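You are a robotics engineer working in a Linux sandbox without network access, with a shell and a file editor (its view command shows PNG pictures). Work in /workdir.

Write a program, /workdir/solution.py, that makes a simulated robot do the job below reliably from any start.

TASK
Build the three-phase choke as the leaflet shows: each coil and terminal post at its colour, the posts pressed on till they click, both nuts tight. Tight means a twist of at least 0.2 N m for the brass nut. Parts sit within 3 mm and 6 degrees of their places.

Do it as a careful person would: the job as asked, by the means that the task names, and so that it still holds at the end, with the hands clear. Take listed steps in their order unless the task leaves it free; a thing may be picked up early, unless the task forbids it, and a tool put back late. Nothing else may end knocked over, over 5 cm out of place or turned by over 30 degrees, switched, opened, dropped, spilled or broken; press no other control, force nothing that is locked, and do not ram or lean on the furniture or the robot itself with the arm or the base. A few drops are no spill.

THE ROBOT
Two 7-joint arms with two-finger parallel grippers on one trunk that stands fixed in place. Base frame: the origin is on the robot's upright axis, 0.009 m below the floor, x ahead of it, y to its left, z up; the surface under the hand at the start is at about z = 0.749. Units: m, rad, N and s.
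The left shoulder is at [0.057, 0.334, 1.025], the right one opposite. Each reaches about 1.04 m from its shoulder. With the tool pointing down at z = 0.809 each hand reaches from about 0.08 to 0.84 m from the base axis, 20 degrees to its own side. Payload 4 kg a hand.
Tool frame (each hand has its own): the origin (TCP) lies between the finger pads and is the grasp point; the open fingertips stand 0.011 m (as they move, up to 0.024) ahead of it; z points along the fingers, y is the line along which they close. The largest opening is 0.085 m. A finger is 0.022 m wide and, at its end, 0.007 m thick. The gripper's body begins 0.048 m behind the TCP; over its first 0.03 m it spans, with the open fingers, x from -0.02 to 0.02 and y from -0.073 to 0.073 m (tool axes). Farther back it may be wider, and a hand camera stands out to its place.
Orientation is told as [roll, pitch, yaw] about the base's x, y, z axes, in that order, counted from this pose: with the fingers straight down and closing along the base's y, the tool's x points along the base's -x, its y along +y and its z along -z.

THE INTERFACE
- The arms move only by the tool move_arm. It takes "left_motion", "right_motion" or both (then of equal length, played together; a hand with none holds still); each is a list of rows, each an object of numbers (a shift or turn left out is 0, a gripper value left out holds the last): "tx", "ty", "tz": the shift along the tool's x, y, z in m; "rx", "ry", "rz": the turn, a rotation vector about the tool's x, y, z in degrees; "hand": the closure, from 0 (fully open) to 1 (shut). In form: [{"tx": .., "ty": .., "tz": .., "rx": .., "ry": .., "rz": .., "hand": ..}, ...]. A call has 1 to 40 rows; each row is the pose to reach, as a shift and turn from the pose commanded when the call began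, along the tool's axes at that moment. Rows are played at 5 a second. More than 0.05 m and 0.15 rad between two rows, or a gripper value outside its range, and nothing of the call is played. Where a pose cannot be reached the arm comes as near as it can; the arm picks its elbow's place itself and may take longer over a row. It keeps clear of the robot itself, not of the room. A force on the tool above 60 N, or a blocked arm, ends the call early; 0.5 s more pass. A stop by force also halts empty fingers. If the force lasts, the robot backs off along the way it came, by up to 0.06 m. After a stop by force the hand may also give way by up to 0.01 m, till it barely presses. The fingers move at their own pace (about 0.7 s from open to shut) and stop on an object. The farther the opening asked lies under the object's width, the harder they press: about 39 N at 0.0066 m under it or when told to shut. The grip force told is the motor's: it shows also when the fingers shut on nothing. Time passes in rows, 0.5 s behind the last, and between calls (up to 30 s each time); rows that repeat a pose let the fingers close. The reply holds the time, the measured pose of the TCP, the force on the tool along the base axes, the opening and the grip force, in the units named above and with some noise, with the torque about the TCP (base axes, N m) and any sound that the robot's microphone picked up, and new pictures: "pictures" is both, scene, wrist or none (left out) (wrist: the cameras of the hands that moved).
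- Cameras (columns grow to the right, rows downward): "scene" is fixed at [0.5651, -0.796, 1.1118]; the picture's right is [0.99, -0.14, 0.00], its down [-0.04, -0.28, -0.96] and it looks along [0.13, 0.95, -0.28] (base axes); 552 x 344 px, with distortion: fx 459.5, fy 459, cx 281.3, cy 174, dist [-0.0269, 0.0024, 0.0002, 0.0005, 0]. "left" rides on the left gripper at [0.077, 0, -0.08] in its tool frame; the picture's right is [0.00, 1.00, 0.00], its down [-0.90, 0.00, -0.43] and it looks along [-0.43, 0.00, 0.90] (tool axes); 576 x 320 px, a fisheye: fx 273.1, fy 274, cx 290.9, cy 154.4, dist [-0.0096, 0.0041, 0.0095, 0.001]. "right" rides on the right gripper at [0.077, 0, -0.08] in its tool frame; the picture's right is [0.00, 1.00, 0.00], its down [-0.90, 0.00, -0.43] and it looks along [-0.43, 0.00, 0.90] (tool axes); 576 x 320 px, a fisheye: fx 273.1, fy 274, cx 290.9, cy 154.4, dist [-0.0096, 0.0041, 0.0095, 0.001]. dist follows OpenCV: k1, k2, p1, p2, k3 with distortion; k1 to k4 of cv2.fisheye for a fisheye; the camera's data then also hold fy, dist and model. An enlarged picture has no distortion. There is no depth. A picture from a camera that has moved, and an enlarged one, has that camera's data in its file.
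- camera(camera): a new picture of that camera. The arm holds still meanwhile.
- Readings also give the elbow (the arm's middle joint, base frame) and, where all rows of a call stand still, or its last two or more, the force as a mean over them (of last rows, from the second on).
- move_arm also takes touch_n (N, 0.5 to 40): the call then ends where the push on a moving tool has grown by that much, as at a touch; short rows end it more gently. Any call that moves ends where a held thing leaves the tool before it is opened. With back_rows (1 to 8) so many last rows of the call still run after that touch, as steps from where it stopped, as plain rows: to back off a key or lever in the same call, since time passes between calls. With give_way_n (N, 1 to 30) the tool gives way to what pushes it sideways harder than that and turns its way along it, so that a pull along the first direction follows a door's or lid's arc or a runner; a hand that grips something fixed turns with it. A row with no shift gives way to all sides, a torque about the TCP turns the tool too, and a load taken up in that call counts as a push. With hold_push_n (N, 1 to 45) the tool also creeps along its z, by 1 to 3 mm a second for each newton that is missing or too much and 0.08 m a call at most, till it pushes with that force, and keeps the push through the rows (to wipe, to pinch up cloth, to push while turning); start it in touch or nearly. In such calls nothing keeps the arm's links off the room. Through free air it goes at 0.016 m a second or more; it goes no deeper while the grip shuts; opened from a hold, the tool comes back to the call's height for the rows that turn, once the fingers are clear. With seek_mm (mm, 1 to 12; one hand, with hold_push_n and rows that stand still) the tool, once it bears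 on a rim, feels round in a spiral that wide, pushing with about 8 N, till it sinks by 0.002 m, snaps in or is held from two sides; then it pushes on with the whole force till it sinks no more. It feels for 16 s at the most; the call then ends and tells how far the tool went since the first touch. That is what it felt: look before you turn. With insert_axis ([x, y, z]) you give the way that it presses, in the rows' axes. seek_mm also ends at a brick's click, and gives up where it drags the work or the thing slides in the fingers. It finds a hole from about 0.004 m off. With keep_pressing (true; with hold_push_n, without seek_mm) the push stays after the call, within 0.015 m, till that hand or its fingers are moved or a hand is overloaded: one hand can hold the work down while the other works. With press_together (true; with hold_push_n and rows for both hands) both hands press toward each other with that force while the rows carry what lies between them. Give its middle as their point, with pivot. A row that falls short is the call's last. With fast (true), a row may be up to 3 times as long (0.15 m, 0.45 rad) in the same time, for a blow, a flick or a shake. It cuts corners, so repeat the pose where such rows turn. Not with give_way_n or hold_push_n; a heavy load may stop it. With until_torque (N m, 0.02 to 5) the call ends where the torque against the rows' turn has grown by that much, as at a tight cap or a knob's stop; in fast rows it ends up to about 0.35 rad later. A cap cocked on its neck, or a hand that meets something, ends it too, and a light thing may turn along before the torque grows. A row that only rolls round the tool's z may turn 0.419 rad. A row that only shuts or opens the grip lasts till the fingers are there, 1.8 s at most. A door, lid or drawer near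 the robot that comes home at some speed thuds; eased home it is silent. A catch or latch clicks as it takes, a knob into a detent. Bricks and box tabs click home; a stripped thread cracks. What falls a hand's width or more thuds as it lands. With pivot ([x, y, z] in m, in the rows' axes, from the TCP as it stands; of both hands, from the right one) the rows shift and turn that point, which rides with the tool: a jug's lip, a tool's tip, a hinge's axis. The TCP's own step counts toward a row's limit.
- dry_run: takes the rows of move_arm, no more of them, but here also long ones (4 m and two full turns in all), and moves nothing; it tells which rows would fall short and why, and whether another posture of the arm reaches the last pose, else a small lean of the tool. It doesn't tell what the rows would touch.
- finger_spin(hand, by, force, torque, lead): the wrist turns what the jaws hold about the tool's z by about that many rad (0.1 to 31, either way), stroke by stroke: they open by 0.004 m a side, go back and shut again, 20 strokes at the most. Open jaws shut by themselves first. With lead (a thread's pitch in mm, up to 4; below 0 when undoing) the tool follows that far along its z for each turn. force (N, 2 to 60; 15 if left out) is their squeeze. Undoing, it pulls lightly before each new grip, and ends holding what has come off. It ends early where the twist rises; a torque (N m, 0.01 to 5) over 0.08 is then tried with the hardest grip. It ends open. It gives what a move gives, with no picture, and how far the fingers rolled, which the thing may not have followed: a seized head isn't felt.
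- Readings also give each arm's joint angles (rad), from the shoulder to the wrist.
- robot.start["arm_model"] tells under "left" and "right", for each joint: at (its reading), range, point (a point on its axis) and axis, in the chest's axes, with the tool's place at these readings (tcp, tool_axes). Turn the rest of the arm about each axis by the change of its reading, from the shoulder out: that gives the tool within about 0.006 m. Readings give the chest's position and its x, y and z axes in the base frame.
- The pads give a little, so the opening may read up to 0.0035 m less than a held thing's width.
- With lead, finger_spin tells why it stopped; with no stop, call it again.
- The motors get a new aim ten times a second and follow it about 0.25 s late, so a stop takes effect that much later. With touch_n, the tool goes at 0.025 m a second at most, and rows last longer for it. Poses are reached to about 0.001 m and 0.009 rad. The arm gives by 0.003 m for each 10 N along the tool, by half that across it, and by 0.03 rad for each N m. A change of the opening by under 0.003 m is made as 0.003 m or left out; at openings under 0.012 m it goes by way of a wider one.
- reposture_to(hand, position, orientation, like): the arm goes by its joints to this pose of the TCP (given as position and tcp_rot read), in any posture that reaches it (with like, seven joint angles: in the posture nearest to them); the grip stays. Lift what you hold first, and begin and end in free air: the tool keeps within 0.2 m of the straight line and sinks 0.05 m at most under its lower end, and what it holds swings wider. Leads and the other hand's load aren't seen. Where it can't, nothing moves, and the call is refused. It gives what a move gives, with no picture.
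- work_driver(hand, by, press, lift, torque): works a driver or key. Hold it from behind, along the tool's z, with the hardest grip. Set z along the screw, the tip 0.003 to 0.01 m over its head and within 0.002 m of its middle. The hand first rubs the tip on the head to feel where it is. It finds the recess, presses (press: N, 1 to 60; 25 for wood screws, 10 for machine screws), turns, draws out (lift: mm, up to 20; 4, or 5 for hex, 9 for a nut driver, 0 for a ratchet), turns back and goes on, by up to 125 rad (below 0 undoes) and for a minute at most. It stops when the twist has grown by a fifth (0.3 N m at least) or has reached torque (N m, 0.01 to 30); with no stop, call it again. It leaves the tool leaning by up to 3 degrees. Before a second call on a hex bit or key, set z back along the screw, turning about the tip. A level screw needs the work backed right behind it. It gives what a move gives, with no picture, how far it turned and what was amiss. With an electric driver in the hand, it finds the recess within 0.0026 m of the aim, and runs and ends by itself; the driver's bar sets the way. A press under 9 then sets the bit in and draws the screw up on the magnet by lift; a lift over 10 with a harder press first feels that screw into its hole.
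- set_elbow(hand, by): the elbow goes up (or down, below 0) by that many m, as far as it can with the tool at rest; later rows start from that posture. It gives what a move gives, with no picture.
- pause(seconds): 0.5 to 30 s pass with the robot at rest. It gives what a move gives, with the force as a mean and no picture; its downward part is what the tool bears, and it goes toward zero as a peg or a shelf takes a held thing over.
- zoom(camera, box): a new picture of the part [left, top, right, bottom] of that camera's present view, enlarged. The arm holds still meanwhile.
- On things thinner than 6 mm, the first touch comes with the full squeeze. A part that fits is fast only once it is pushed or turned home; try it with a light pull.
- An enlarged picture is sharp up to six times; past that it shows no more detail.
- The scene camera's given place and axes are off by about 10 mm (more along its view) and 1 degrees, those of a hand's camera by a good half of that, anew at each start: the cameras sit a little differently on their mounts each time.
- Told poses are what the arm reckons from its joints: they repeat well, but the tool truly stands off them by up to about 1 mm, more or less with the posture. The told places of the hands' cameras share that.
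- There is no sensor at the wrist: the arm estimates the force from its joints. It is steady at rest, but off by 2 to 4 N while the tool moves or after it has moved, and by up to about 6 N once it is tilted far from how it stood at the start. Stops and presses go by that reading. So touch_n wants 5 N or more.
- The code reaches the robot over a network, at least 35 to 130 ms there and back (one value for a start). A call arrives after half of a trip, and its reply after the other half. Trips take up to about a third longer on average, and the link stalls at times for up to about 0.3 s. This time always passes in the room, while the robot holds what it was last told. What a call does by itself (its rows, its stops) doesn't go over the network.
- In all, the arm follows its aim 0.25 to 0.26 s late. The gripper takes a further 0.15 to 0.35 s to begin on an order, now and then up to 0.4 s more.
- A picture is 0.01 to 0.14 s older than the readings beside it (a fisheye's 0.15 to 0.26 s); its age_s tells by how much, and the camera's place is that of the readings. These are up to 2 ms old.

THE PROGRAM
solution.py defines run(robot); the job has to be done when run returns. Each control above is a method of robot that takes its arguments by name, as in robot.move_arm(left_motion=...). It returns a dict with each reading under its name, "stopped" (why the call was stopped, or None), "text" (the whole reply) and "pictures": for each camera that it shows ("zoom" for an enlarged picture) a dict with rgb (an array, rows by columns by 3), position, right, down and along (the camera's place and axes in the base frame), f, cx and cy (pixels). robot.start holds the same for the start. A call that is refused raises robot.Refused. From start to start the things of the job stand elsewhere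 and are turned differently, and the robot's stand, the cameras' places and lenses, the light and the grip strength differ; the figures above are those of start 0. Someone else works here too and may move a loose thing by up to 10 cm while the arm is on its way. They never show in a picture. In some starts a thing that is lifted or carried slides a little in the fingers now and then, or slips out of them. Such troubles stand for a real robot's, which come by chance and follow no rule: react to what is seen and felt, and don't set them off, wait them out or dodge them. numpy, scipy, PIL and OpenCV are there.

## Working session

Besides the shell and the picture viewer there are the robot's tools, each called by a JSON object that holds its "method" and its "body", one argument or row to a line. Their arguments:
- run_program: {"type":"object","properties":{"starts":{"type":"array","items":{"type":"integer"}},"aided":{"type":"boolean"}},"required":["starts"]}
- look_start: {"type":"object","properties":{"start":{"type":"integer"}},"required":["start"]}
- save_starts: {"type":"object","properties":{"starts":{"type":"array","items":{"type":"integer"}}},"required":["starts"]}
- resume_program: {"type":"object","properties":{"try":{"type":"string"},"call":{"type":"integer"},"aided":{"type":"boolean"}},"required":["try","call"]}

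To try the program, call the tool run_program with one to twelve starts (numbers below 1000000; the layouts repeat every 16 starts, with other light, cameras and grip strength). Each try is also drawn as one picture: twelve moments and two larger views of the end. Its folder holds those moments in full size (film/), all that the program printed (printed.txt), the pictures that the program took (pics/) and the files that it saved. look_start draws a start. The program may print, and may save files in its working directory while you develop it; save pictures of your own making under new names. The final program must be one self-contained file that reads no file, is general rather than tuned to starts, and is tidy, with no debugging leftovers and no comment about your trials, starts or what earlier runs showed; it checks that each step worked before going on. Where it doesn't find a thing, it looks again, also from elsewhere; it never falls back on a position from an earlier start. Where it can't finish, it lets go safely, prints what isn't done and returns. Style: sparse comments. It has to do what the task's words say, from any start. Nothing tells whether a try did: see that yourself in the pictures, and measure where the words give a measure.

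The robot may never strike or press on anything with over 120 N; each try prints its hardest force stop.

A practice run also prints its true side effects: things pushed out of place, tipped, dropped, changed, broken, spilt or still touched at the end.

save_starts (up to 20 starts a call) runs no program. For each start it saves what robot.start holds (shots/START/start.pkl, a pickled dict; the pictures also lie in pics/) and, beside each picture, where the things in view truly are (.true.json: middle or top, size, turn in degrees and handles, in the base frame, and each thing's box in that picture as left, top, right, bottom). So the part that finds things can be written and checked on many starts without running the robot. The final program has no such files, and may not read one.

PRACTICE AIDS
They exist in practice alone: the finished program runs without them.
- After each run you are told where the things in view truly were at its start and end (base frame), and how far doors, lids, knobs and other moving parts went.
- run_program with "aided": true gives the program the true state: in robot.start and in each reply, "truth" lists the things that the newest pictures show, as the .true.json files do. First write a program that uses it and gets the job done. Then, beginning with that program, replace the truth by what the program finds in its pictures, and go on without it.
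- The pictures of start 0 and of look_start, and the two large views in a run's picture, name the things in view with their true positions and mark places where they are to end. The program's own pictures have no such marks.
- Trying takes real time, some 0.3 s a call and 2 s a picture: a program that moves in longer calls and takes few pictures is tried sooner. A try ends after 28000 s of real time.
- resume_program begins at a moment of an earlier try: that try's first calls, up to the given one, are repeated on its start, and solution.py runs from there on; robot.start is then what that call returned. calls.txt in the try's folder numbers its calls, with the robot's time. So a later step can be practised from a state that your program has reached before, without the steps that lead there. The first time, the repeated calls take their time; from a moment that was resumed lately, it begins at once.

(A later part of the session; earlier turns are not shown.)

```bash
cd /workdir && cat dev/world.py
```

```text
from arm import *

# ---------------------------------------------------------------- what lies where

CHROMAS = {"red": 0.52 * np.exp(0.2j), "yellow": 0.54 * np.exp(0.72j), "blue": 0.18 * np.exp(-2.4j)}
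WORK_AREA, WHOLE_TABLE = ((0.65, 0.0), (0.35, 0.45)), ((0.6, 0.0), (0.4, 0.6))
QUARTER = np.pi / 2
ANY_WAY = (0.02, 0.02, 0.02, 0.2, 0.2, 0.2)
LEANS = tuple(np.arange(-9, 10) / 10)


class Grasp:
    """A tool pose in a part's frame. The pads reach down to low (mm) and, if edge is given, no farther across than it."""

    def __init__(self, width, low, heading, lean, middle=0.0, edge=None, cost=0.0, room=12, base=np.eye(4)):
        corner = 11 * (abs(np.cos(lean)) + abs(np.sin(lean)))
        ahead = max(middle - low - corner, 0) * np.tan(lean) if edge is None else edge - corner
        self.width, self.opening, self.cost = width * MM, (width + room) * MM, cost + abs(lean) + 0.3 * max(-lean, 0)
        self.frame = (base @ flat(0, 0, 0, heading) @ tool_pose((ahead * MM, 0, (low + corner) * MM), 0, lean)
                      @ pose((0, 0, 0.011 - tip_depth(self.width))))


def grasps(width, low, headings=(0.0,), leans=LEANS, **options):
    return [Grasp(width, low, heading, lean, **options) for heading in headings for lean in leans]


# A place (mm) where the fingers can close along one axis of a part, however it lies, reaching so deep below it.
Pinch = namedtuple("Pinch", "point axis width depth")


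class Kind:
    """A sort of part. It looks the same in so many turns about its upright.

    Falls are the other ways it can lie on the table; brinks are tilts from which it drops back upright.
    """

    def __init__(self, name, shape, looks, turns, holds=(), pinches=(), falls=(), reversible=False, brinks=()):
        self.name, self.shape, self.looks, self.round = name, shape, looks, turns > 2
        self.grasps, self.pinches = sorted(holds, key=lambda grasp: grasp.cost), pinches
        self.centre = np.array([0, 0, shape.skin[:, 2].max() / 2])
        self.core = np.array([hull.mean(0) for hull in shape.hulls(0.012)])
        self.falls = [self.resting(turn) for turn in falls]
        self.turns = [flat(0, 0, 0, 2 * np.pi * k / turns) for k in range(turns)]
        self.symmetries = self.turns + [self.resting((0, np.pi, 0)) @ turn for turn in self.turns if reversible]
        self.brinks = [self.resting(brink) @ turn for brink in brinks for turn in self.symmetries]

    def resting(self, turn):
        """The pose in which a part that is turned like this touches the table, its centre over the origin."""
        frame = pose(turn=turn)
        return shifted(frame, -np.r_[place(frame, self.centre)[:2], place(frame, self.shape.skin)[:, 2].min()])

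    @cached_property
    def tumbles(self):
        """Poses with every side of the part up in turn."""
        ways = []
        for tilt in np.linspace(0, np.pi, 11):
            for spin in np.linspace(0, 2 * np.pi, 1 if self.round else max(1, 4 * round(5 * np.sin(tilt))), endpoint=False):
                way = self.resting(Rotation.from_euler("zy", (spin, tilt)).as_matrix())
                if all((way @ turn)[2, :3] @ other[2, :3] < 0.99 for other in ways for turn in self.symmetries):
                    ways.append(way)
        return ways

    def wobbles(self, frame, angle):
        """This pose turned a little every way about the part's centre."""
        return [frame @ pose(self.centre, turn) @ pose(-self.centre) for turn in lattice((angle, angle, angle * (not self.round)), angle)]

    def grasps_from_above(self, frame):
        """The grasps that the pinches give on a part that lies like this."""
        for pinch in self.pinches:
            point, across = np.multiply(pinch.point, MM), frame[:3, "xyz".index(pinch.axis)]
            if abs(across[2]) < 0.6:
                level = unit(np.cross(across, UP))
                base = pose(point, frame[:3, :3].T @ np.c_[level, across, np.cross(level, across)])
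                for lean in LEANS[1::2]:
                    for depth, cost in ((pinch.depth, 0.5), (2 + 2 * abs(np.sin(2 * lean)), 0.9)):
                        yield from grasps(pinch.width, -depth, (0, np.pi), (lean,), room=7, base=base,
                                          cost=cost + 10 * length(point - self.centre))


FOOT = Kind("foot", foot_shape(), "marked", 1, grasps(38.4, 8, (0, np.pi)))
BAR = Kind("clamp bar", bar_shape(), "marked", 1, grasps(38, 1.8, (0, np.pi)),
           [Pinch((x, 0, 9), "y", 38, 6) for x in (0, -45, 45)])
YOKE = Kind("yoke", yoke_shape(), "grey", 2, grasps(30, 2.5),
            [Pinch((x, 0, 10), axis, width, 8) for x in (0, 22) for axis, width in (("y", 30), ("z", 20))]
            + [Pinch((0, 6, 10), "z", 20, 2)], [(QUARTER, 0, 0)], True, [(0.8, 0, 0), (-0.8, 0, 0)])
COIL = Kind("coil", coil_shape(), "coloured", 2, grasps(56, 22, middle=46) + grasps(46, 22, (QUARTER,), middle=46, cost=0.5),
            [Pinch((0, 0, 28), axis, width, 8) for axis, width in zip("xyz", (46, 56, 56))],
            [(QUARTER, 0, 0), (0, QUARTER, 0)], True)
PACK = Kind("pack", pack_shape(), "grey", 2, grasps(20, 50, (QUARTER,), LEANS[9:], edge=4),
            [Pinch((x, 0, z), "x", 20, 4.4) for x, z in ((0, 40), (0, 55), (0, 72), (LEG_X, 40))]
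            + [Pinch((25, 0, 10), "z", 20, 4.4), Pinch((0, 0, 60), "y", 10, 8)], [(QUARTER, 0, 0)])
SLEEVE = Kind("sleeve", sleeve_shape(), "red", 24, grasps(15, 68, middle=84),
              [Pinch((0, 0, z), "y", 15, 6.9) for z in (55, 75, 93)], [(0, QUARTER, 0)], True)
NUT = Kind("nut", nut_shape(), "yellow", 24, grasps(25.3, 3),
           [Pinch((0, 0, 10.5), "y", 25.3, 7.5), Pinch((0, 0, 16.4), "y", 25.3, 11.8), Pinch((3.8, 0, 10.5), "y", 25.3, 4.9),
            Pinch((0, 0, 8), "z", 16, 8)], [(0, QUARTER, 0), (0, np.pi, 0)])
POST = Kind("post", post_shape(), "coloured", 24, grasps(20, 4.5),
            [Pinch((0, 0, 9.5), "y", 20, 7), Pinch((0, 0, 16.4), "y", 20, 9.3), Pinch((0, 0, 15), "z", 30, 7)], [(0, QUARTER, 0)])
RACK = Kind("rack of packs", rack_shape(), "grey", 2)
KIT = ((FOOT, 1), (BAR, 1), (COIL, 3), (SLEEVE, 2), (RACK, 1), (YOKE, 1), (POST, 3), (NUT, 2))
ROD_TOP, LEG_TOP, PIN_TOP, KNURL = rod_top_shape(), leg_top_shape(), pin_top_shape(), knurl_shape()
SEATED_POST = post_shape(True)


def colour_name(chroma):
    return min(CHROMAS, key=lambda name: abs(CHROMAS[name] - chroma))


class Part:
    """One thing of the kit, with the colours of its patches.

    Once it is built in, it moves with the foot. A propped part rests on other things, at any tilt.
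    """

    def __init__(self, kind, frame, chromas, score):
        self.kind, self.frame, self.chromas, self.score = kind, frame, chromas, score
        self.colours = [colour_name(chroma) for chroma in chromas]
        self.built = self.lost = self.propped = False

    def __str__(self):
        return f"{self.colours[0]} {self.kind.name}" if self.kind.looks == "coloured" else self.kind.name

    def centre(self):
        return place(self.frame, self.kind.centre)

    @property
    def whereabouts(self):
        return self.frame, self.lost, self.propped

    @whereabouts.setter
    def whereabouts(self, value):
        self.frame, self.lost, self.propped = value

    def likeness(self, colour):
        return self.score - 0.5 * abs(self.chromas[0] - CHROMAS[colour]) * (self.kind.looks == "coloured")


def likeliest(parts):
    leads = [(part.score, pose(part.centre()), part) for part in parts if part and part.score > 0.42]
    return [part for *_, part in distinct(leads, 0.018, 12)]


class Relief:
    """The height of all that stands on the table, each thing widened by a margin."""

    CORNER, SIZE = np.array([0.0, -0.8]), (1200, 1600)

    def __init__(self, solids, table, margin):
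        self.heights = np.full(self.SIZE, table, np.float32)
        hulls = [place(frame, hull) for shape, frame in solids
                 for hull in shape.hulls(1.0 if np.abs(frame[2, :3]).max() > 0.9995 else 0.012)]
        angle = np.arange(12) * np.pi / 6
        disc = margin * np.c_[np.cos(angle), np.sin(angle)]
        for hull in sorted(hulls, key=lambda hull: hull[:, 2].max()):
            cells = np.round((hull[:, None, :2] + disc - self.CORNER).reshape(-1, 2)[:, ::-1] / MM).astype(np.int32)
            cv2.fillConvexPoly(self.heights, cv2.convexHull(cells), float(hull[:, 2].max()))

    def depths(self, points):
        i, j = np.clip(np.round((points[:, :2] - self.CORNER) / MM).astype(int), 0, np.subtract(self.SIZE, 1)).T
        return self.heights[i, j] - points[:, 2]

    def rise(self, points):
        """How far these points would have to be raised to lie above everything."""
        return float(self.depths(points).max())


class Bench:
    def __init__(self):
        self.table, self.parts, self.holders, self.reserved = 0.74, [], {}, []
        self.spread = self.far_edge = None

    def of(self, kind):
        return [part for part in self.parts if part.kind is kind]

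    @property
    def foot(self):
        return self.of(FOOT)[0]

    def solids(self, *ignored):
        return ([(part.kind.shape, part.frame) for part in self.parts if part not in ignored and not part.lost]
                + list(self.holders.values()))

    def put(self, part, frame, propped=False):
        for other in self.parts:
            if other.built and part.kind is FOOT:
                other.frame = frame @ inverse(part.frame) @ other.frame
        part.frame, part.lost, part.propped = frame, False, propped
        self.table = self.foot.frame[2, 3]

    def footprint(self, kind, frame):
        """Points just above the table that a part covers at this pose."""
        return place(frame, kind.shape.skin) * (1, 1, 0) + UP * (self.table + 0.002)

    def relief(self, margin, *ignored):
        return Relief(self.solids(*ignored), self.table, margin)

    def around(self, frame, *ignored):
        return [solid for solid in self.solids(*ignored) if length((solid[1] - frame)[:3, 3]) < 0.22]

    def overlap(self, kind, frame, ignored):
        """The share of a part at this pose that would lie inside other things."""
        points = place(frame, kind.core)
        return np.any([shape.contains(place(inverse(at), points)) for shape, at in self.around(frame, *ignored)], axis=0).mean()

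    @staticmethod
    def chromas(kind, sights, frame):
        """The colours of a part's patches at this pose, or None if they rule it out."""
        tints = [tint(sights, frame, patch) for patch in range(len(kind.shape.patches))]
        if None in tints:
            return None
        (chroma, brightness), colours = tints[0], [colour_name(chroma) for chroma, _ in tints]
        grey = abs(chroma) < 0.45 if brightness < 0.85 else abs(chroma) < 0.12 and tilt_of(frame) > 0.1
        plausible = {"marked": len(set(colours)) == 3, "grey": grey, "coloured": True}.get(kind.looks, colours == [kind.looks])
        return [chroma for chroma, _ in tints] if plausible else None

    def appraise(self, kind, views, frame, ignored):
        """The part that the views show at this pose, or None if its colours or its place rule it out."""
        sights = [Sight(view, kind.shape, None, self.around(frame, *ignored)) for view in views]
        sights = [sight for sight in sights if sight.exposure(frame) > 0.3]
        chromas = self.chromas(kind, sights, frame)
        if not chromas or self.overlap(kind, frame, ignored) > 0.45:
            return None
        fits = [best_fit([sight], [frame], lattice((0.005, 0.005, 0), MM), MM, self.leeway(kind, frame), None, 1)
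                for sight in sights]
        shares = np.array([sight.exposure(frame) for sight in sights])
        scores = np.array([score for score, _ in fits])
        shift = np.average([(fit - frame)[:3, 3] for _, fit in fits], 0, shares * scores ** 2 + 1e-9)
        score = shares @ scores / max(shares.sum(), 0.6) - 0.15 * (1 - shares.max())
        return Part(kind, shifted(frame, shift), chromas, score)

    def leeway(self, kind, frame):
        """How freely a fit may move a part that rests on the table."""
        height = 0.0004 if self.of(FOOT) else 0.02
        return 0.02, 0.02, height, 0.002, 0.002, 1e-5 if kind.round and abs(frame[2, 2]) > 0.7 else 0.2

    def candidates(self, kind, views, middle, reach, ignored=(), fallen=False):
        """All that looks like this kind of part on the table within reach of a point, the likeliest first."""
        ways = [pose((0, 0, RACK_FLOOR * MM))] if kind in (PACK, SLEEVE) else []
        ways += [np.eye(4)] * (fallen or not ways) + kind.falls * fallen
        relief, found = self.relief(0, *ignored), []
        for way in ways:
            radius = np.linalg.norm(place(way, kind.shape.skin)[:, :2], axis=1).max()
            slack = float(np.clip(radius / 14, 0.0015, 0.004))
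            upright = abs(way[2, 2]) > 0.7
            span = np.pi if upright else 2 * np.pi
            count = 1 if kind.round and upright else int(span * radius / slack / 2)
            rests = [flat(0, 0, 0, span * k / count) @ way for k in range(count)]
            floor = self.table + (0.03 if kind in self.holders else 0.002)
            leads = [lead for view in views for lead in scan(view, kind.shape, rests, np.r_[middle[:2], self.table], reach, slack, 0.1)
                     if relief.rise(place(lead[1], kind.centre[None]) * (1, 1, 0)) < floor]
            turns = np.array([0] if count == 1 else [0, -0.4, 0.4]) * span / count
            for _, frame, view in distinct(leads, 0.008, 18):
                for half in ((0, np.pi) if kind is FOOT else (0,)):
                    _, fit = best_fit([Sight(view, kind.shape)], [turned(frame, half + turn) for turn in turns],
                                      lattice((3 * slack, 3 * slack, 0), slack / 2), slack / 2, self.leeway(kind, frame), None, 1,
                                      (slack / MM + 1, 2.5, 2.0, 1.5))
                    found.append(self.appraise(kind, views, fit, ignored))
        for part in filter(None, found):
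            part.propped = fallen and kind is not FOOT and relief.rise(self.footprint(kind, part.frame)) > 0
        return likeliest(found)

    def fit_freely(self, kind, frames, view, views, ignored):
        """The part that fits best near one of these poses in one view, at the distance that the other views give."""
        _, frame = best_fit([Sight(view, kind.shape)], frames, lattice((0.004, 0.004, 0), 0.002), 0.002, ANY_WAY, None,
                            min(len(frames), 6), (5, 4, 3, 2.5, 1.5))
        ray = unit(view.camera[:3, 3] - place(frame, kind.centre))
        sights = [Sight(other, kind.shape, None, self.around(frame, *ignored)) for other in views]
        _, frame = best_fit(sights, [frame], np.arange(-0.04, 0.06, 0.002)[:, None] * ray, 0.002, ANY_WAY, None, 2, (3, 2.5, 2, 1.5, 1))
        part = self.appraise(kind, views, frame, ignored)
        if part:
            skin = place(frame, kind.shape.skin)
            sunk, afloat = self.table - skin[:, 2].min(), -self.relief(0.005, *ignored).rise(skin)
            part.score, part.propped = part.score - 0.02 - 10 * max(sunk, afloat, 0.004), True
        return part

    def strays(self, kind, views, middle, ignored):
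        """As candidates, for a part that may have come to rest on other things, the choke among them."""
        radius = np.linalg.norm(kind.shape.skin - kind.centre, axis=1).max()
        slack = float(np.clip(radius / 14, 0.0015, 0.004))
        rests = [flat(0, 0, 0, yaw) @ way for way in kind.tumbles for yaw in np.arange(0, 2 * np.pi, 2 * slack / radius)]
        found = []
        for spot, height, reach, most in ((middle, 0.01, 0.15, 40), (self.foot.centre(), 0.09, 0.075, 15)):
            leads = [lead for view in views
                     for lead in scan(view, kind.shape, rests, np.r_[spot[:2], self.table + height], (reach, reach), slack, 0.15)]
            leads.sort(key=lambda lead: -lead[0])
            leads = [(score, pose(place(frame, kind.centre)), frame, view) for score, frame, view in leads[:1500]
                     if self.chromas(kind, [Sight(view, kind.shape)], frame) and self.overlap(kind, frame, ignored) < 0.45]
            found += [self.fit_freely(kind, [frame], view, views, ignored) for *_, frame, view in distinct(leads, 0.008, most)]
        return likeliest(found + [self.fit_freely(kind, kind.wobbles(part.frame, 0.15), view, views, ignored)
                                  for part in likeliest(found)[:2] for view in views])

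    def take_stock(self, views):
        """Find the whole kit in these views. Gives the names of what is missing."""
        self.parts, self.holders, missing = [], {}, []
        for kind, count in KIT:
            found = self.candidates(kind, views, *WORK_AREA)[:7]
            note("candidates", *(f"{part} {part.score:.2f}" for part in found))  #dbg
            if kind.looks == "coloured" and len(found) >= count:
                found = max(permutations(found, count), key=lambda parts: sum(map(Part.likeness, parts, CHROMAS)))
                for part, colour in zip(found, CHROMAS):
                    part.colours = [colour]
            self.parts += found[:count]
            if len(found) < count or min(part.score for part in found[:count]) < 0.55:
                missing.append(kind.name)
            elif kind is FOOT:
                self.table = self.foot.frame[2, 3]
            elif kind is SLEEVE:
                first, second = (part.frame[:2, 3] for part in self.of(SLEEVE))
                frame = flat(*(first + second) / 2, self.table, np.arctan2(*(second - first)[::-1]))
                self.holders[SLEEVE] = block_shape(45, 18, 23.7), frame
            elif kind is RACK:
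                rack = self.parts.pop()
                self.holders[PACK] = block_shape(70, 62.4, 20), rack.frame
                self.parts += [Part(PACK, rack.frame @ pose((0, y * MM, RACK_FLOOR * MM)), rack.chromas, rack.score)
                               for y in (-RACK_PITCH, 0, RACK_PITCH)]
        if self.parts:
            spots = np.array([part.frame[:2, 3] for part in self.parts])
            front = spots * (0, 1) + (spots[:, 0].min() - 0.01, 0)
            self.spread = cv2.convexHull(np.float32([*spots, *front]))
            self.far_edge = max(place(frame, shape.skin)[:, 0].max() for shape, frame in self.solids())
        return missing
```

```bash
cd /workdir && cat dry.sh lg.sh dev/build.py dev/fault.py dev/dbg.py; cat odd.py
```

```text
#!/bin/bash
cd /workdir; (python3 dev/dry.py 0 1 2 3 4 5 6 7 > /tmp/a.txt 2>&1 & python3 dev/dry.py 8 9 10 11 12 13 14 15 > /tmp/b.txt 2>&1; wait); cat /tmp/a.txt /tmp/b.txt
#!/bin/bash
grep -v -e candidate -e "mean force': \[[^}]*right_mean[^}]*}$" -e "times; it has" -e settle -e "changed by as much" runs/$1/log.txt | sed 's/np.float64//g; s/array//g; s/  */ /g; s/\[ /[/g' | cut -c1-${2:-170}
import sys,re
final='final' in sys.argv
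extra=[a for a in sys.argv[1:] if a!='final']
mods=['geo','parts','vision','arm','world','hands','job']+extra+([] if final else ['dbg'])
out=''
for m in mods:
    s=open(f'/workdir/dev/{m}.py').read()
    s=re.sub(r'^from (geo|parts|vision|arm|world|hands|job) import \*\n+','',s,flags=re.M)
    if final: s=re.sub(r'^.*#dbg\n','',s,flags=re.M)
    out+=s.rstrip('\n')+'\n\n\n'
open('/workdir/solution.py','w').write(out.rstrip('\n')+'\n')
_F = {"rows": None, "done": set(), "rng": None, "choke": None}
_P = {"sleeve": .6, "pack": .45, "coil": .5, "yoke": .8, "clamp bar": .6, "nut": .6, "post": .6, "foot": 0}
_play, _grip, _persist = Arm.play, Handler.grip, Choke.persist
def _g(self, part, plan):
    ok = _grip(self, part, plan)
    _F["choke"], _F["rows"] = self, None
    if _F["rng"] is None: _F["rng"] = np.random.default_rng(int(self.bench.table * 1e9) % 2**31)
    if ok and id(part) not in _F["done"] and not part.built:
        _F["done"].add(id(part))
        if _F["rng"].random() < _P[part.kind.name]: _F["rows"] = int(_F["rng"].integers(4, 28))
    return ok
def _p(self, frames, width=None, **o):
    c = _F["choke"]
    if _F["rows"] is not None and c.load:
        if _F["rows"] <= len(frames):
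            k, _F["rows"] = _F["rows"], None
            _play(self, frames[:k], width, **o)
            note("FAULT", c.load, mm(self.tool @ c.held))
            _play(self, [self.aim], c.held_width + .008); _play(self, [self.aim] * 2, max(c.held_width - .012, 0))
            return "the held thing left the tool (injected)"
        _F["rows"] -= len(frames)
    return _play(self, frames, width, **o)
def _s(self, name, *a):
    try: return _persist(self, name, *a)
    except Trouble as t:
        note("FAULT unmended", name, t); print("UNMENDED", name, t)
        with suppress(Trouble): self.withdraw()
Arm.play, Handler.grip, Choke.persist, Choke.tighten = _p, _g, _s, lambda s, n: None
def print(*a, **k):
    import builtins
    if "file" in k or not re.search("injected|is not where", str(a)): builtins.print(*a, **k)
import time as _time
np.set_printoptions(precision=4, suppress=True, linewidth=200)
_LOG = {"file": None, "n": 0, "clock": 0, "calls": 0}
def note(*a):
    if _LOG["file"] is None: _LOG["file"] = open("log.txt", "w")
    print(f"[{_LOG['calls']} {_LOG['clock']:.0f}s]", *a, file=_LOG["file"], flush=True)
def mm(frame):
    return f"{np.round(frame[:3,3]*1e3,1)} {np.round(turn_of(frame)*1e3).astype(int)}"
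def show(name, sights, frame):
    for k, s in enumerate(sights):
        im = np.clip(s.view.image[..., ::-1], 0, 255).astype(np.uint8).copy()
        for p in s.view.project(s.outline(frame, 2000)[0]): cv2.circle(im, (int(round(p[0])), int(round(p[1]))), 1, (0, 255, 0), -1)
        import pickle
        with open("fits.pkl", "ab") as f: pickle.dump((_LOG["calls"], name, s.view.f, s.view.centre, s.view.tool, s.view.camera, s.view.width, s.view.camera @ s.to_camera @ frame), f)
        cv2.imwrite(f"f{_LOG['calls']:04d}_{name.replace(' ','_')}{k}.jpg", im)
class Spy:
    def __init__(self, robot): self._r = robot; self.start = robot.start; self.Refused = robot.Refused
    def __getattr__(self, name):
        f = getattr(self._r, name)
        def call(**kw):
            _LOG["calls"] += 1
            r = f(**kw)
            _LOG["clock"] = r.get("clock", _LOG["clock"]) or _LOG["clock"]
            if r.get("truth"): _LOG["truth"] = r["truth"]
            odd = {k: v for k, v in r.items() if k not in self.start and "allow a turn" not in k and k not in ("truth",) and "mean force" not in k and "times; it has" not in k and not k.startswith("stopped")}
            if (r.get("stopped") and "changed by as much" not in r["stopped"]) or odd: note("   ", name, str(r.get("stopped"))[:200], odd or "")
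            return r
        return call
def hl(arm, frame):
    h, l = arm.heading(frame); return f"(h{h:.2f} l{length(l):.2f})"
def dump(part, bench, views):
    import pickle
    state = dict(index=bench.parts.index(part), table=bench.table, holders={k.name: v[1] for k, v in bench.holders.items()}, spread=bench.spread,
                 parts=[(p.kind.name, p.frame, p.chromas, p.colours, p.built) for p in bench.parts],
                 views=[(v.f, v.centre, v.tool, v.camera, v.width) for v in views])
    pickle.dump(state, open(f"search{_LOG['calls']:04d}.pkl", "wb"))
import sys,re,glob
for d in sorted(glob.glob(f'/workdir/runs/{sys.argv[1]}')):
    print('==',d.split('/')[-1]); cal=[]; spun=[]
    for l in open(d+'/log.txt'):
        l=re.sub(' +',' ',l.split(' at [')[0].rstrip()).replace('[ ','['); keep=any(k in l for k in('MISHAP','search','SLID','touched','unwind','] move ','crack','pop','thud','FAULT'))
        num=lambda s:[float(x) for x in re.findall(r'-?\d+\.?\d*',s)]
        body=l.split('] ',1)[1] if '] ' in l else l
        if 'calibrated' in l: cal.append(num(body)[0])
        if 'spun' in l and 'True' in l: spun.append(num(body)[1])
        if 'in hand' in l: keep|=num(body)[0]<.62
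        if 'locate' in l: keep|=num(body)[0]<.62
        if ' mark' in l: v=num(body); keep|=v[0]<.6 or max(map(abs,v[1:3]))>1.5
        if 'sank' in l: h=num(body)[0]; keep|=not(-2<h<2 or 6<h<9.5)
        if 'move_arm' in l and 'None' not in l and 'left the tool' not in l: keep=True
        if keep: print(l[:int(sys.argv[2]) if len(sys.argv)>2 else 150])
    print('cal',cal,'tight after',spun)
```

```bash
cd /workdir && export OMP_NUM_THREADS=1 OPENBLAS_NUM_THREADS=1 && time ./dry.sh | cut -c1-200 | tail -70; python3 dev/build.py
```

```text
0 76s rows 1869: move clamp bar [  5.2 -59.8   0. ] [0 0 0] | cbar L0.48 | move foot [ -7.2 -39.6   0. ] [   0    0 -300] | ffoot L1.62 | sslee L0.75 | sslee L0.86 | ppack L0.3 | ppack L0.8 | ppack L0
1 112s rows 1354: move clamp bar [ -6.2 -19.    0. ] [   0    0 -250] | cbar R0.53 | sslee L0.57 | sslee L0.61 | ppack L0.3 | ppack L0.81 | ppack L0.81 | rcoil R0.98 | ycoil R0.69 | bcoil R0.41 | shov
2 16s rows 2083: sslee L0.3 | sslee L0.31 | ppack L0.01 | ppack L0.63 | ppack L0.81 | rcoil L0.58 | ycoil R0.47 | bcoil R0.38 | yyoke R0.48 | cbar R1.16 | nnut L0.11 | nnut R0.1 | rpost L0.57 | ypost 
3 14s rows 2307: sslee L0.46 | sslee R0.42 | ppack L0.21 | ppack L0.71 | ppack L0.79 | rcoil R0.64 | ycoil R0.43 | bcoil R0.39 | yyoke R0.77 | cbar R0.5 | nnut L0.1 | nnut RELAY L0.76 | nnut R0.1 | rp
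4 17s rows 2270: move clamp bar [-217.1  -87.6    0. ] [   0    0 -250] | cbar L0.42 | sslee L0.43 | sslee L0.3 | ppack L0.05 | ppack L0.76 | ppack L0.86 | rcoil L0.49 | ycoil R1.21 | bcoil R0.48 | yy
5 18s rows 2423: move clamp bar [  6.3 -39.5   0. ] [   0    0 -250] | cbar L0.47 | sslee L0.35 | sslee R0.36 | ppack L0.43 | ppack L1.01 | ppack L1.14 | rcoil R0.61 | ycoil R0.46 | bcoil R0.4 | yyoke
6 16s rows 2015: sslee L0.26 | sslee L0.35 | ppack L0.03 | ppack L0.73 | ppack L0.81 | rcoil L0.64 | ycoil L0.6 | bcoil L0.8 | yyoke R0.72 | cbar L0.66 | nnut L0.0 | nnut L0.0 | rpost L0.06 | ypost L0
7 15s rows 2146: sslee L0.33 | sslee L0.46 | ppack L0.01 | ppack L0.61 | ppack L0.71 | rcoil R0.54 | ycoil R0.5 | bcoil R0.34 | yyoke R0.42 | cbar R0.56 | nnut L0.1 | nnut R0.95 | rpost R0.1 | ypost R
8 15s rows 2311: sslee L0.37 | sslee L0.36 | ppack L0.15 | ppack L0.71 | ppack L0.76 | rcoil R0.89 | ycoil R0.58 | bcoil R1.31 | yyoke R0.83 | cbar R0.7 | nnut L0.1 | nnut RELAY L0.0 | nnut R0.1 | rpo
9 16s rows 2381: sslee L0.3 | sslee R0.51 | ppack L0.18 | ppack L0.78 | ppack L0.88 | rcoil R0.89 | ycoil L0.51 | bcoil L0.96 | yyoke R0.59 | cbar L0.58 | nnut L0.0 | nnut L0.22 | rpost L0.14 | ypost 
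10 16s rows 2320: move clamp bar [-22.6 -17.    0. ] [   0    0 -250] | cbar L0.55 | sslee L0.35 | sslee L0.3 | ppack L0.0 | ppack L0.6 | ppack L0.7 | rcoil L0.53 | ycoil L0.79 | bcoil R0.41 | yyoke L
11 17s rows 2410: sslee L0.37 | sslee R0.43 | ppack L0.21 | ppack L0.78 | ppack L0.87 | rcoil L0.57 | ycoil R0.47 | bcoil R1.12 | yyoke R0.41 | cbar R0.43 | nnut L0.1 | nnut RELAY L0.56 | nnut R0.1 | 
12 15s rows 2275: sslee L0.37 | sslee L0.3 | ppack L0.0 | ppack L0.6 | ppack L0.71 | rcoil L0.64 | ycoil R0.49 | bcoil R0.39 | yyoke R0.65 | cbar L0.6 | nnut L0.0 | nnut RELAY L0.68 | nnut R0.1 | rpos
13 276s rows 1568: move clamp bar [-92.8 -37.3   0. ] [   0    0 -250] | cbar L0.57 | move foot [0. 0. 0.] [   0    0 -400] | ffoot L0.69 | sslee L0.49 | sslee L0.85 | ppack L0.42 | ppack L1.06 | ppac
14 16s rows 2053: sslee L0.3 | sslee L0.3 | ppack L0.3 | ppack L0.94 | ppack L1.02 | rcoil L0.64 | ycoil R0.73 | bcoil R0.39 | yyoke L2.16 | cbar L0.64 | nnut L0.0 | nnut L0.07 | rpost L0.07 | ypost L
15 14s rows 2243: sslee L0.31 | sslee R0.47 | ppack L0.2 | ppack L0.63 | ppack L0.7 | rcoil L0.6 | ycoil L0.85 | bcoil R0.69 | yyoke R0.59 | cbar R0.65 | nnut L0.1 | nnut R0.1 | rpost R0.15 | ypost R0
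real	6m24.572s
user	10m30.170s
sys	0m35.336s
```

```bash
cd /workdir && cat dev/arm.py
```

```text
from vision import *

# ---------------------------------------------------------------- the arms

DOWNWARD = np.diag([-1.0, 1.0, -1.0])
UPPER_ARM, FOREARM, WRIST_TO_TCP = 0.4208, 0.3144, 0.3095
LONGEST_REACH = 0.727
WIDEST = 0.085
POSTURES = {"left": [-0.35, 0.45, -0.85, 1.5, 0.33, 1.35, 2.6], "right": [-0.3, 0.45, -0.85, 1.5, 0.33, 1.35, 2.6]}


class Trouble(Exception):
    """The job cannot go on."""


class Mishap(Trouble):
    """A step went wrong in a way that may be mended."""


def tool_pose(position, heading=0.0, lean=0.0):
    """Fingers down and leaning ahead by lean; at heading 0 they close along y, with the camera on the robot's side."""
    return pose(position, Rotation.from_euler("yz", (-lean, heading)).as_matrix() @ DOWNWARD)


def closure(width):
    return float(np.interp(width, (0, 0.0171, 0.0428, 0.065, WIDEST), (1, 0.8, 0.5, 0.24, 0)))


class Arm:
    def __init__(self, robot, name):
        self.robot, self.name = robot, name
        self.side = 1 if name == "left" else -1
        start = robot.start
        self.shoulder = np.add(start["chest position"], start["arm_model"][name]["point"][1])
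        self.shoulder[:2] = np.add(start["chest position"], start["arm_model"][name]["point"][0])[:2]
        self.heard, self.barred = [], []
        self.read(start)
        self.lens = start["pictures"][name]
        self.told_mount = self.mount = inverse(self.tool) @ self.told_camera(self.lens)
        self.aim, self.doubt = self.tool, np.diag([0.002 ** 2] * 3 + [0.01 ** 2] * 3)

    @staticmethod
    def told_camera(picture):
        axes = np.c_[picture["right"], picture["down"], picture["along"]]
        return pose(picture["position"], Rotation.from_matrix(axes).as_matrix())

    def read(self, reply):
        self.reply = reply
        self.tool = pose(reply[self.name + "_position"],
                         Rotation.from_euler("xyz", reply[self.name + "_tcp_rot"]).as_matrix() @ DOWNWARD)
        self.width = float(reply[self.name + "_grip_width"])
        self.force = np.array(reply[self.name + "_force"], float)
        self.joints = np.array(reply[self.name + "_joint angles"], float)
        self.elbow = np.array(reply[self.name + "_elbow"], float)
        self.heard += re.findall("[a-z]+", str(reply.get("heard") or ""))

    def lose_aim(self):
        self.aim, self.doubt = self.tool, np.diag([0.004 ** 2] * 3 + [0.015 ** 2] * 3)

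    def trim_aim(self):
        """In free air the reading scatters round the commanded pose: filter it into the estimate of that pose."""
        gain = self.doubt @ np.linalg.inv(self.doubt + np.diag([0.00035 ** 2] * 3 + [0.005 ** 2] * 3))
        step = gain @ np.r_[self.tool[:3, 3] - self.aim[:3, 3], turn_of(self.tool @ inverse(self.aim))]
        self.aim = pose(self.aim[:3, 3] + step[:3], pose(turn=step[3:])[:3, :3] @ self.aim[:3, :3])
        self.doubt = self.doubt - gain @ self.doubt + np.diag([0.00006 ** 2] * 3 + [0.0003 ** 2] * 3)

    def play(self, frames, width=None, **options):
        """Go through these tool poses, one a row. Gives why the arm stopped early, or None."""
        for first in range(0, len(frames), 40):
            batch, rows = frames[first:first + 40], []
            for frame in batch:
                step = inverse(self.aim) @ frame
                values = np.round(np.r_[step[:3, 3], np.degrees(turn_of(step))], 6).tolist()
                rows.append(dict(zip(("tx", "ty", "tz", "rx", "ry", "rz"), values)))
                if width is not None:
                    rows[-1]["hand"] = closure(width)
            self.read(self.robot.move_arm(**{self.name + "_motion": rows}, **options))
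            stop = self.reply["stopped"] or ("out of reach" if "out of reach" in self.reply["text"] else None)
            way = batch[-1][:3, 3] - self.aim[:3, 3]
            carry = np.eye(6)
            carry[:3, 3:] = np.cross(way, np.eye(3))
            self.doubt = carry @ self.doubt @ carry.T
            if "hold_push_n" in options or "give_way_n" in options or (stop and "row's line" not in stop):
                self.lose_aim()
            elif stop:
                self.aim = shifted(self.aim, unit(way) * (unit(way) @ (self.tool - self.aim)[:3, 3]))
                self.doubt[:3, :3] += 0.0006 ** 2 * np.outer(unit(way), unit(way))
            else:
                self.aim = batch[-1]
            if stop:
                return stop
        return None

    def heading(self, frame):
        """A pose's turn about the upright, counted within the wrist's range, and the lean that remains."""
        turn = frame[:3, :3] @ DOWNWARD
        middle = 2.1 * self.side
        heading = middle + wrap(np.arctan2(turn[1, 0] - turn[0, 1], turn[0, 0] + turn[1, 1]) - middle)
        return heading, turn_of(pose(turn=turn) @ flat(0, 0, 0, -heading))

    def between(self, start, end, step=0.03):
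        (heading_a, lean_a), (heading_b, lean_b) = self.heading(start), self.heading(end)
        way = (end - start)[:3, 3]
        turn = np.hypot(heading_b - heading_a, length(lean_b - lean_a))
        count = max(1, int(np.ceil(max(length(way) / step, turn / 0.115) - 1e-6)))
        return [pose(start[:3, 3] + share * way, lean_a + share * (lean_b - lean_a))
                @ tool_pose((0, 0, 0), heading_a + share * (heading_b - heading_a))
                for share in np.arange(1, count + 1) / count]

    def glide(self, frames, width=None):
        """Move through free air and come to rest."""
        stop = self.play(frames + frames[-1:], width)
        if stop == "out of reach":
            self.barred.append(frames[-1])
        if stop:
            raise Mishap(f"the {self.name} arm stopped: {stop}")
        self.trim_aim()

    def go(self, frame, width=None, step=0.03):
        self.glide(self.between(self.aim, frame, step), width)

    def shift(self, way, step=0.01):
        self.go(shifted(self.aim, way), None, step)

    def settle(self, frame, point=(0, 0, 0)):
        """Take this pose as truly as the arm can, above all at one point of the tool frame."""
        self.go(frame, None, 0.012)
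        for _ in range(3):
            error = turn_of(frame @ inverse(self.tool))
            note("    settle", np.round(error * 1e3, 1), np.round((frame - self.tool)[:3, 3] * 1e3, 2))  #dbg
            if length(error) < 0.0045:
                break
            self.go(pose(frame[:3, 3], pose(turn=error)[:3, :3] @ self.aim[:3, :3]))
        self.shift(place(frame, point) - self.aim[:3, 3] - self.tool[:3, :3] @ point)

    def feel(self, *legs, force=7.0):
        """Shift the tool along legs (way, step) until it touches something. Gives whether it did."""
        frames = [self.aim]
        for way, step in legs:
            frames += self.between(frames[-1], shifted(frames[-1], way), step)
        stop = self.play(frames[1:] + frames[-1:], touch_n=force)
        if stop and "force" not in stop:
            raise Mishap(f"the {self.name} arm stopped: {stop}")
        return stop is not None

    def sink(self, height, careful=0.0, force=7.0):
        """Feel down to this height of the tool, slowly over the first careful metres and the last few mm."""
        depth = self.aim[2, 3] - height
        first = min(careful, depth)
        middle = max(depth - first - 0.008, 0)
        legs = ((first, 0.0012), (middle, 0.004), (depth - first - middle, 0.0012))
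        return self.feel(*((-UP * way, step) for way, step in legs if way > 0), force=force)

    def press(self, most):
        """Push down, harder and harder, until something snaps; then take the load off again."""
        start, zero, sounds = self.aim, self.force, len(self.heard)
        for _ in range(14):
            push = self.force - zero
            if push[2] > most or "snap" in self.heard[sounds:]:
                break
            step = np.r_[push[:2] * 0.2 * MM, -np.clip(most + 2 - push[2], 2, 12) * 0.4 * MM]
            stop = self.play([shifted(self.aim, share * step) for share in (0.5, 1, 1)])
            note("    press", np.round((self.aim - start)[:3, 3] * 1e3, 1), np.round((self.tool - start)[:3, 3] * 1e3, 1), self.force - zero)  #dbg
            if stop:
                break
        for _ in range(3):
            push = self.force - zero
            goal = pose(self.tool[:3, 3], start[:3, :3]) if push[2] > 12 else shifted(self.aim, push * 0.3 * MM)
            self.play(self.between(self.aim, goal, 0.003) + [goal])
            note("    ease", np.round((self.aim - start)[:3, 3] * 1e3, 1), np.round((self.tool - start)[:3, 3] * 1e3, 1), self.force - zero)  #dbg
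            if length(self.force - zero) < 6:
                break

    def spin(self, angle, pitch, torque, force):
        """Screw what lies between the fingers. Gives how far they rolled, and whether the twist stopped them."""
        lead = float(np.copysign(pitch, angle))
        self.read(self.robot.finger_spin(hand=self.name, by=float(angle), lead=lead, torque=torque, force=force))
        self.lose_aim()
        return float(self.reply.get("fingers rolled", 0)), bool(re.search("twist|too hard", self.reply["stopped"] or ""))

    def set_width(self, width):
        self.play([self.aim] * 3, width)

    def pulled_in(self, frame):
        """This pose, drawn level towards the shoulder until the arm is long enough."""
        span = self.span(frame)
        excess = length(span[:2]) - np.sqrt(max(LONGEST_REACH ** 2 - span[2] ** 2, 0.01))
        return shifted(frame, np.r_[-max(excess, 0) * unit(span[:2]), 0])

    def eased(self, frame):
        """A pose near this one that the arm can pass through: drawn in, and less leaned or turned if need be."""
        heading, lean = self.heading(frame)
        inward = np.sign(1.5 * self.side - heading)
        poses = (self.pulled_in(pose(frame[:3, 3], share * lean) @ tool_pose((0, 0, 0), heading + inward * turn))
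                 for turn, share in product((0, 0.2, 0.4), (1, 0.75, 0.5, 0.25, 0)))
        return next((spot for spot in poses if self.strain(spot) < np.inf), self.pulled_in(frame))

    def usual_elbow(self, span):
        """Where the elbow stands from the shoulder when the wrist stands there by span."""
        line, reach = unit(span), length(span)
        outward = unit(np.cross(UP, line))
        along = min((UPPER_ARM ** 2 - FOREARM ** 2 + reach ** 2) / (2 * reach), UPPER_ARM)
        bow = np.cos(0.35) * np.cross(line, outward) + np.sin(0.35) * self.side * outward
        return along * line + np.sqrt(UPPER_ARM ** 2 - along ** 2) * bow

    def span(self, frame):
        return frame[:3, 3] - WRIST_TO_TCP * frame[:3, 2] - self.shoulder

    def strain(self, frame):
        """0 for an easy pose, growing towards the joints' ends and where it has failed before, infinite beyond them."""
        span = self.span(frame)
        reach = length(span)
        if not 0.27 < reach <= LONGEST_REACH + 1e-6:
            return np.inf
        elbow = self.usual_elbow(span)
        forearm = unit(span - elbow)
        hinge = unit(np.cross(forearm, frame[:3, 2]))
        twist = np.arccos(np.clip(hinge @ unit(np.cross(elbow, span)), -1, 1))
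        bend = np.arccos(np.clip(forearm @ frame[:3, 2], -1, 1))
        roll = wrap(np.pi + self.side * np.arctan2(hinge @ frame[:3, 0], hinge @ frame[:3, 1]) - 1) + 1
        if not (0.25 < bend < 2.0 and twist < 2.0 and -1.5 < roll < 3.2):
            return np.inf
        failures = sum(length((frame - other)[:2, 3]) < 0.012 and length((frame - other)[:3, :3]) < 0.25 for other in self.barred)
        return float(max(reach - 0.69, 0) * 15 + max(0.5 - bend, 0) * 2 + max(roll - 2.8, 0) * 2 + max(twist - 1.2, 0) + failures)

    def is_wound(self):
        """Whether the arm has drifted far from its usual posture."""
        note("  posture", self.name, np.round(self.joints, 1), np.round(self.elbow - self.shoulder - self.usual_elbow(self.span(self.tool)), 2))  #dbg
        return (length(self.elbow - self.shoulder - self.usual_elbow(self.span(self.tool))) > 0.16
                or np.abs(self.joints[[0, 2, 4]]).max() > 1.8)

    def unwind(self, frame):
        """Take the usual posture, elbow up and out, at this pose."""
        angles = Rotation.from_matrix(frame[:3, :3] @ DOWNWARD).as_euler("xyz")
        self.read(self.robot.reposture_to(hand=self.name, position=frame[:3, 3].tolist(),
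                                          orientation=angles.tolist(), like=POSTURES[self.name]))
        self.lose_aim()

    def vantage(self, point, distance, aside=0.0):
        """The most upright pose from which the camera sees a point from this distance, clear of the fingers."""
        way = point - self.shoulder
        for lean in np.arange(0, 1.0, 0.05):
            frame = tool_pose((0, 0, 0), np.arctan2(way[1], way[0]) * 0.5, lean) @ flat(0, 0, 0, -self.side * aside)
            frame[:3, 3] = point - place(frame @ self.mount, (0, -0.17 * distance, distance))
            if self.strain(frame) < 0.6:
                break
        return self.pulled_in(frame)

    def look(self, points):
        """An enlarged picture that takes in these points of the base frame."""
        seen = place(inverse(self.tool @ self.mount), points)
        angle = np.arctan2(np.linalg.norm(seen[:, :2], axis=1), seen[:, 2])
        pixels = unit(seen[:, :2]) * angle[:, None] * self.lens["f"] + (self.lens["cx"], self.lens["cy"])
        size = np.array(self.lens["rgb"].shape[1::-1])
        low, high = np.clip(pixels.min(0), 0, size), np.clip(pixels.max(0), 0, size)
        half = max((high - low).max() / 2, 24)
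        middle = np.clip((low + high) / 2, 24, size - 24)
        box = np.r_[np.maximum(middle - half, 0), np.minimum(middle + half, size)]
        picture = self.robot.zoom(camera=self.name, box=[int(edge) for edge in box])["pictures"]["zoom"]
        return View(picture, self.told_camera(picture) @ inverse(self.told_mount), self.mount, self.width)

    def calibrate(self):
        """Find how the camera truly sits on the hand. Gives whether the fingers were clearly seen."""
        self.mount, views = self.told_mount, []
        for width, spots in ((WIDEST, (-0.043, 0.043)), (0.03, (0,))):
            self.play([self.aim] * 4, width)
            for y in spots:
                views.append(self.look(place(self.tool, lattice((0.022, 0.022, 0), 0.022) * (1, 1.4, 1) + (0, y, -0.002))))
        score, self.mount = fit_mount(views)
        note("calibrated", round(score, 2), mm(inverse(self.told_mount) @ self.mount))  #dbg
        return score > 0.65
```

```bash
cd /workdir && grep -E "^(0|1|13) " /tmp/a.txt /tmp/b.txt | cut -c150-900; cat dev/dry.py
```

```text
sslee L0.75 | sslee L0.86 | ppack L0.3 | ppack L0.8 | ppack L0.9 | rcoil RELAY R1.18 | rcoil L1.03 | ycoil RELAY R1.06 | ycoil R1.09 | bcoil RELAY R0.8 | bcoil L1.55 | shove yoke right 3.65 (h0.21 l0.70) [-191.  -41.] | shove yoke right 3.55 (h0.21 l0.70) [-191.  -41.] | shove yoke right 3.55 (h0.21 l0.70) [-191.  -41.] | shove yoke right 3.55 (h0.21 l0.70) [-191.  -41.] | shove yoke right 3.55 (h0.21 l0.70) [-191.  -41.] | shove yoke right 3.55 (h0.21 l0.70) [-191.  -41.] | shove yoke right 3.55 (h0.21 l0.70) [-191.  -41.] | shove yoke right 3.55 (h0.21 l0.70) [-191.  -41.] | shove yoke right 3.55 (h0.21 l0.70) [-191.  -41.] | shove yoke right 3.55 (h0.21 l0.70) [-191.  -41.] | shove yoke right 3.55 (h0.21 l0.70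) [-191.  -41.] | shove yoke 
| ppack L0.81 | rcoil R0.98 | ycoil R0.69 | bcoil R0.41 | shove yoke right 1.48 (h0.14 l0.30) [-59.  -8.] | shove yoke right 1.48 (h0.14 l0.30) [-59.  -8.] | shove yoke right 1.48 (h0.14 l0.30) [-59.  -8.] | shove yoke right 1.48 (h0.14 l0.30) [-59.  -8.] | shove yoke right 1.48 (h0.14 l0.30) [-59.  -8.] | shove yoke right 1.48 (h0.14 l0.30) [-59.  -8.] | shove yoke right 1.48 (h0.14 l0.30) [-59.  -8.] | shove yoke right 1.48 (h0.14 l0.30) [-59.  -8.] | shove yoke right 1.48 (h0.14 l0.30) [-59.  -8.] | shove yoke right 1.48 (h0.14 l0.30) [-59.  -8.] | shove yoke right 1.48 (h0.14 l0.30) [-59.  -8.] | shove yoke right 1.48 (h0.14 l0.30) [-59.  -8.] | shove yoke right 1.48 (h0.14 l0.30) [-59.  -8.] | shove yoke right 1.48 (h0.14 l0.30) [-59.  
| sslee L0.49 | sslee L0.85 | ppack L0.42 | ppack L1.06 | ppack L1.22 | rcoil L0.48 | ycoil L0.67 | bcoil RELAY R1.08 | bcoil L0.7 | shove yoke right 2.53 (h-0.00 l0.45) [-120.    0.] | shove yoke right 2.43 (h-0.00 l0.45) [-120.    0.] | shove yoke right 2.43 (h-0.00 l0.45) [-120.    0.] | shove yoke right 2.43 (h-0.00 l0.45) [-120.    0.] | shove yoke right 2.43 (h-0.00 l0.45) [-120.    0.] | shove yoke right 2.43 (h-0.00 l0.45) [-120.    0.] | shove yoke right 2.43 (h-0.00 l0.45) [-120.    0.] | shove yoke right 2.43 (h-0.00 l0.45) [-120.    0.] | shove yoke right 2.43 (h-0.00 l0.45) [-120.    0.] | shove yoke right 2.43 (h-0.00 l0.45) [-120.    0.] | shove yoke right 2.43 (h-0.00 l0.45) [-120.    0.] | shove yoke right 2.43 (h-0.00 l0.45
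"""Kinematic dry run of the whole job from the true places (no vision): python3 dev/dry.py starts..."""
import sys,pickle,time,importlib.util
sys.path.insert(0,'/workdir/dev')
from off import truth,KEY
spec=importlib.util.spec_from_file_location('S','/workdir/solution.py'); S=importlib.util.module_from_spec(spec); spec.loader.exec_module(S)
globals().update({k:v for k,v in vars(S).items() if not k.startswith('__')})
class Mock:
    class Refused(Exception): pass
    def __init__(s,st):
        s.start=pickle.load(open(f'/workdir/shots/{st}/start.pkl','rb')); s.r={k:v for k,v in s.start.items()}; s.r['stopped']=None; s.r['text']=''
        s.P={h:pose(s.r[h+'_position'],Rotation.from_euler('xyz',s.r[h+'_tcp_rot']).as_matrix()@DOWNWARD) for h in('left','right')}; s.rows=0; s.bad=0
    def move_arm(s,**kw):
        h='left' if 'left_motion' in kw else 'right'; rows=kw[h+'_motion']; last=np.eye(4); c=s.c
        arm=c.arms[h=='right']
        for r in rows:
            T=pose([r['tx'],r['ty'],r['tz']],np.radians([r['rx'],r['ry'],r['rz']])); d=inverse(last)@T; last=T
            assert length(d[:3,3])<=.05 and length(turn_of(d))<=.15
            if arm.strain(s.P[h]@T)==np.inf and arm.strain(shifted(s.P[h]@T,(-.0002,0,0)))==np.inf: s.bad+=1; LOG.append('UNREACH '+str(c.load))
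        s.rows+=len(rows); s.P[h]=s.P[h]@last
        s.r[h+'_position']=s.P[h][:3,3]; s.r[h+'_tcp_rot']=Rotation.from_matrix(s.P[h][:3,:3]@DOWNWARD).as_euler('xyz')
        if 'hand' in rows[-1]:
            w=np.interp(rows[-1]['hand'],(0,.24,.5,.8,1),(.085,.065,.0428,.0171,0))
            s.r[h+'_grip_width']=w+.012*(sys._getframe(3).f_code.co_name in('grip','squeeze_core') and w<s.r[h+'_grip_width'])
        return s.r
    def finger_spin(s,hand,by,**k):
        s.r[hand+'_grip_width']=.038
        return {**s.r,'fingers rolled':min(by,13),'stopped':'twist' if getattr(s,'tight',0) else None}
    def reposture_to(s,hand,position,orientation,like):
        s.P[hand]=pose(position,Rotation.from_euler('xyz',orientation).as_matrix()@DOWNWARD); s.r[hand+'_position']=position; s.r[hand+'_tcp_rot']=orientation; return s.r
class Dry(Choke):
    def survey(s):
        b=s.bench; T=truth(s.st); b.table=T[0]['foot_top_z'][0]
        for a in s.arms: a.go(s.rest_pose(a))
        for kind in(FOOT,BAR,COIL,SLEEVE,PACK,YOKE,POST,NUT):
            for t in T:
                if KEY[kind.name.split()[-1]] in t['name'] and abs(t['centre'][1])<.5:
                    if kind is FOOT: b.table=t['foot_top_z'][0]
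                    b.parts.append(Part(kind,flat(*t['centre'][:2],t['foot_top_z'][0],np.radians(t['yaw'])*(not kind.round)),list(CHROMAS.values()) if kind.looks=='marked' else [CHROMAS.get(t['name'].split()[0],0)],1))
        f,g=(p.frame[:2,3] for p in b.of(SLEEVE)); b.holders[SLEEVE]=block_shape(45,18,23.7),flat(*(f+g)/2,b.table,np.arctan2(*(g-f)[::-1]))
        b.holders[PACK]=block_shape(70,62.4,20),flat(*np.mean([p.frame[:2,3] for p in b.of(PACK)],0),b.table,yaw_of(b.of(PACK)[0].frame))
        q=np.array([p.frame[:2,3] for p in b.parts]); b.far_edge=max(place(f,s_.skin)[:,0].max() for s_,f in b.solids()); b.spread=cv2.convexHull(np.float32([*q,*(q*(0,1)+(q[:,0].min()-.01,0))]))
    def locate(s,p,*a): p.lost=False; return p.frame
    def search(s,p):
        k=p.kind; ways=[np.eye(4)]+(k.falls if k is not YOKE or abs(p.frame[2,2])<.3 else [])
        r=max((w@t for w in ways for t in k.symmetries),key=lambda w:w[2,:3]@p.frame[2,:3]); r=k.resting(turned(r,turn_of(p.frame@inverse(r))[2])[:3,:3])
        s.bench.put(p,shifted(r,(*p.centre()[:2],s.bench.table)) if k is not FOOT else p.frame)
    def locate_load(s): pass
    def sits(s,p,*a): return True
    def screw(s,n,gap):
        s.robot.tight=gap<0; f=n.frame; super().screw(n,gap)
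        if gap<0: n.frame=f
    def lower(s,g,rise,aside):
        t=g@inverse(s.held); s.travel(shifted(t,UP*rise)); s.arm.sink(t[2,3]+(.0077 if s.load.kind is NUT else 0)); return True
    def sight_of(s,*a): return None
S.best_fit=lambda s,f,*a:(1,f[0]); S.show=lambda *a:0
Arm.is_wound=lambda s:False
Arm.press=lambda s,m:s.heard.append('snap')
LOG=[]
def nt(*a):
    if a[0] in('plan',): LOG.append(f"{str(a[1])[:1]+str(a[1]).split()[-1][:4]}{'' if a[2]=='direct' else ' RELAY'} {a[3][0].upper()}{a[4]}")
    elif a[0] in('shove','move','MISHAP') or V: LOG.append(' '.join(map(str,a))+'\n'*V)
S.note=nt; V='-v' in sys.argv
if __name__=='__main__':
  for st in [int(a) for a in sys.argv[1:] if a!='-v']:
    LOG.clear(); m=Mock(st); c=Dry(m); m.c=c; c.st=st; t=time.time()
    try:
        c.survey()
        for name,step,*given in c.leaflet(): step(*given)
    except Trouble as e: LOG.append('TROUBLE '+str(e))
    print(st,f'{time.time()-t:.0f}s rows {m.rows}:',' | '.join(l for k,l in enumerate(LOG) if not(k and l==LOG[k-1] and 'UNR' in l)))
```

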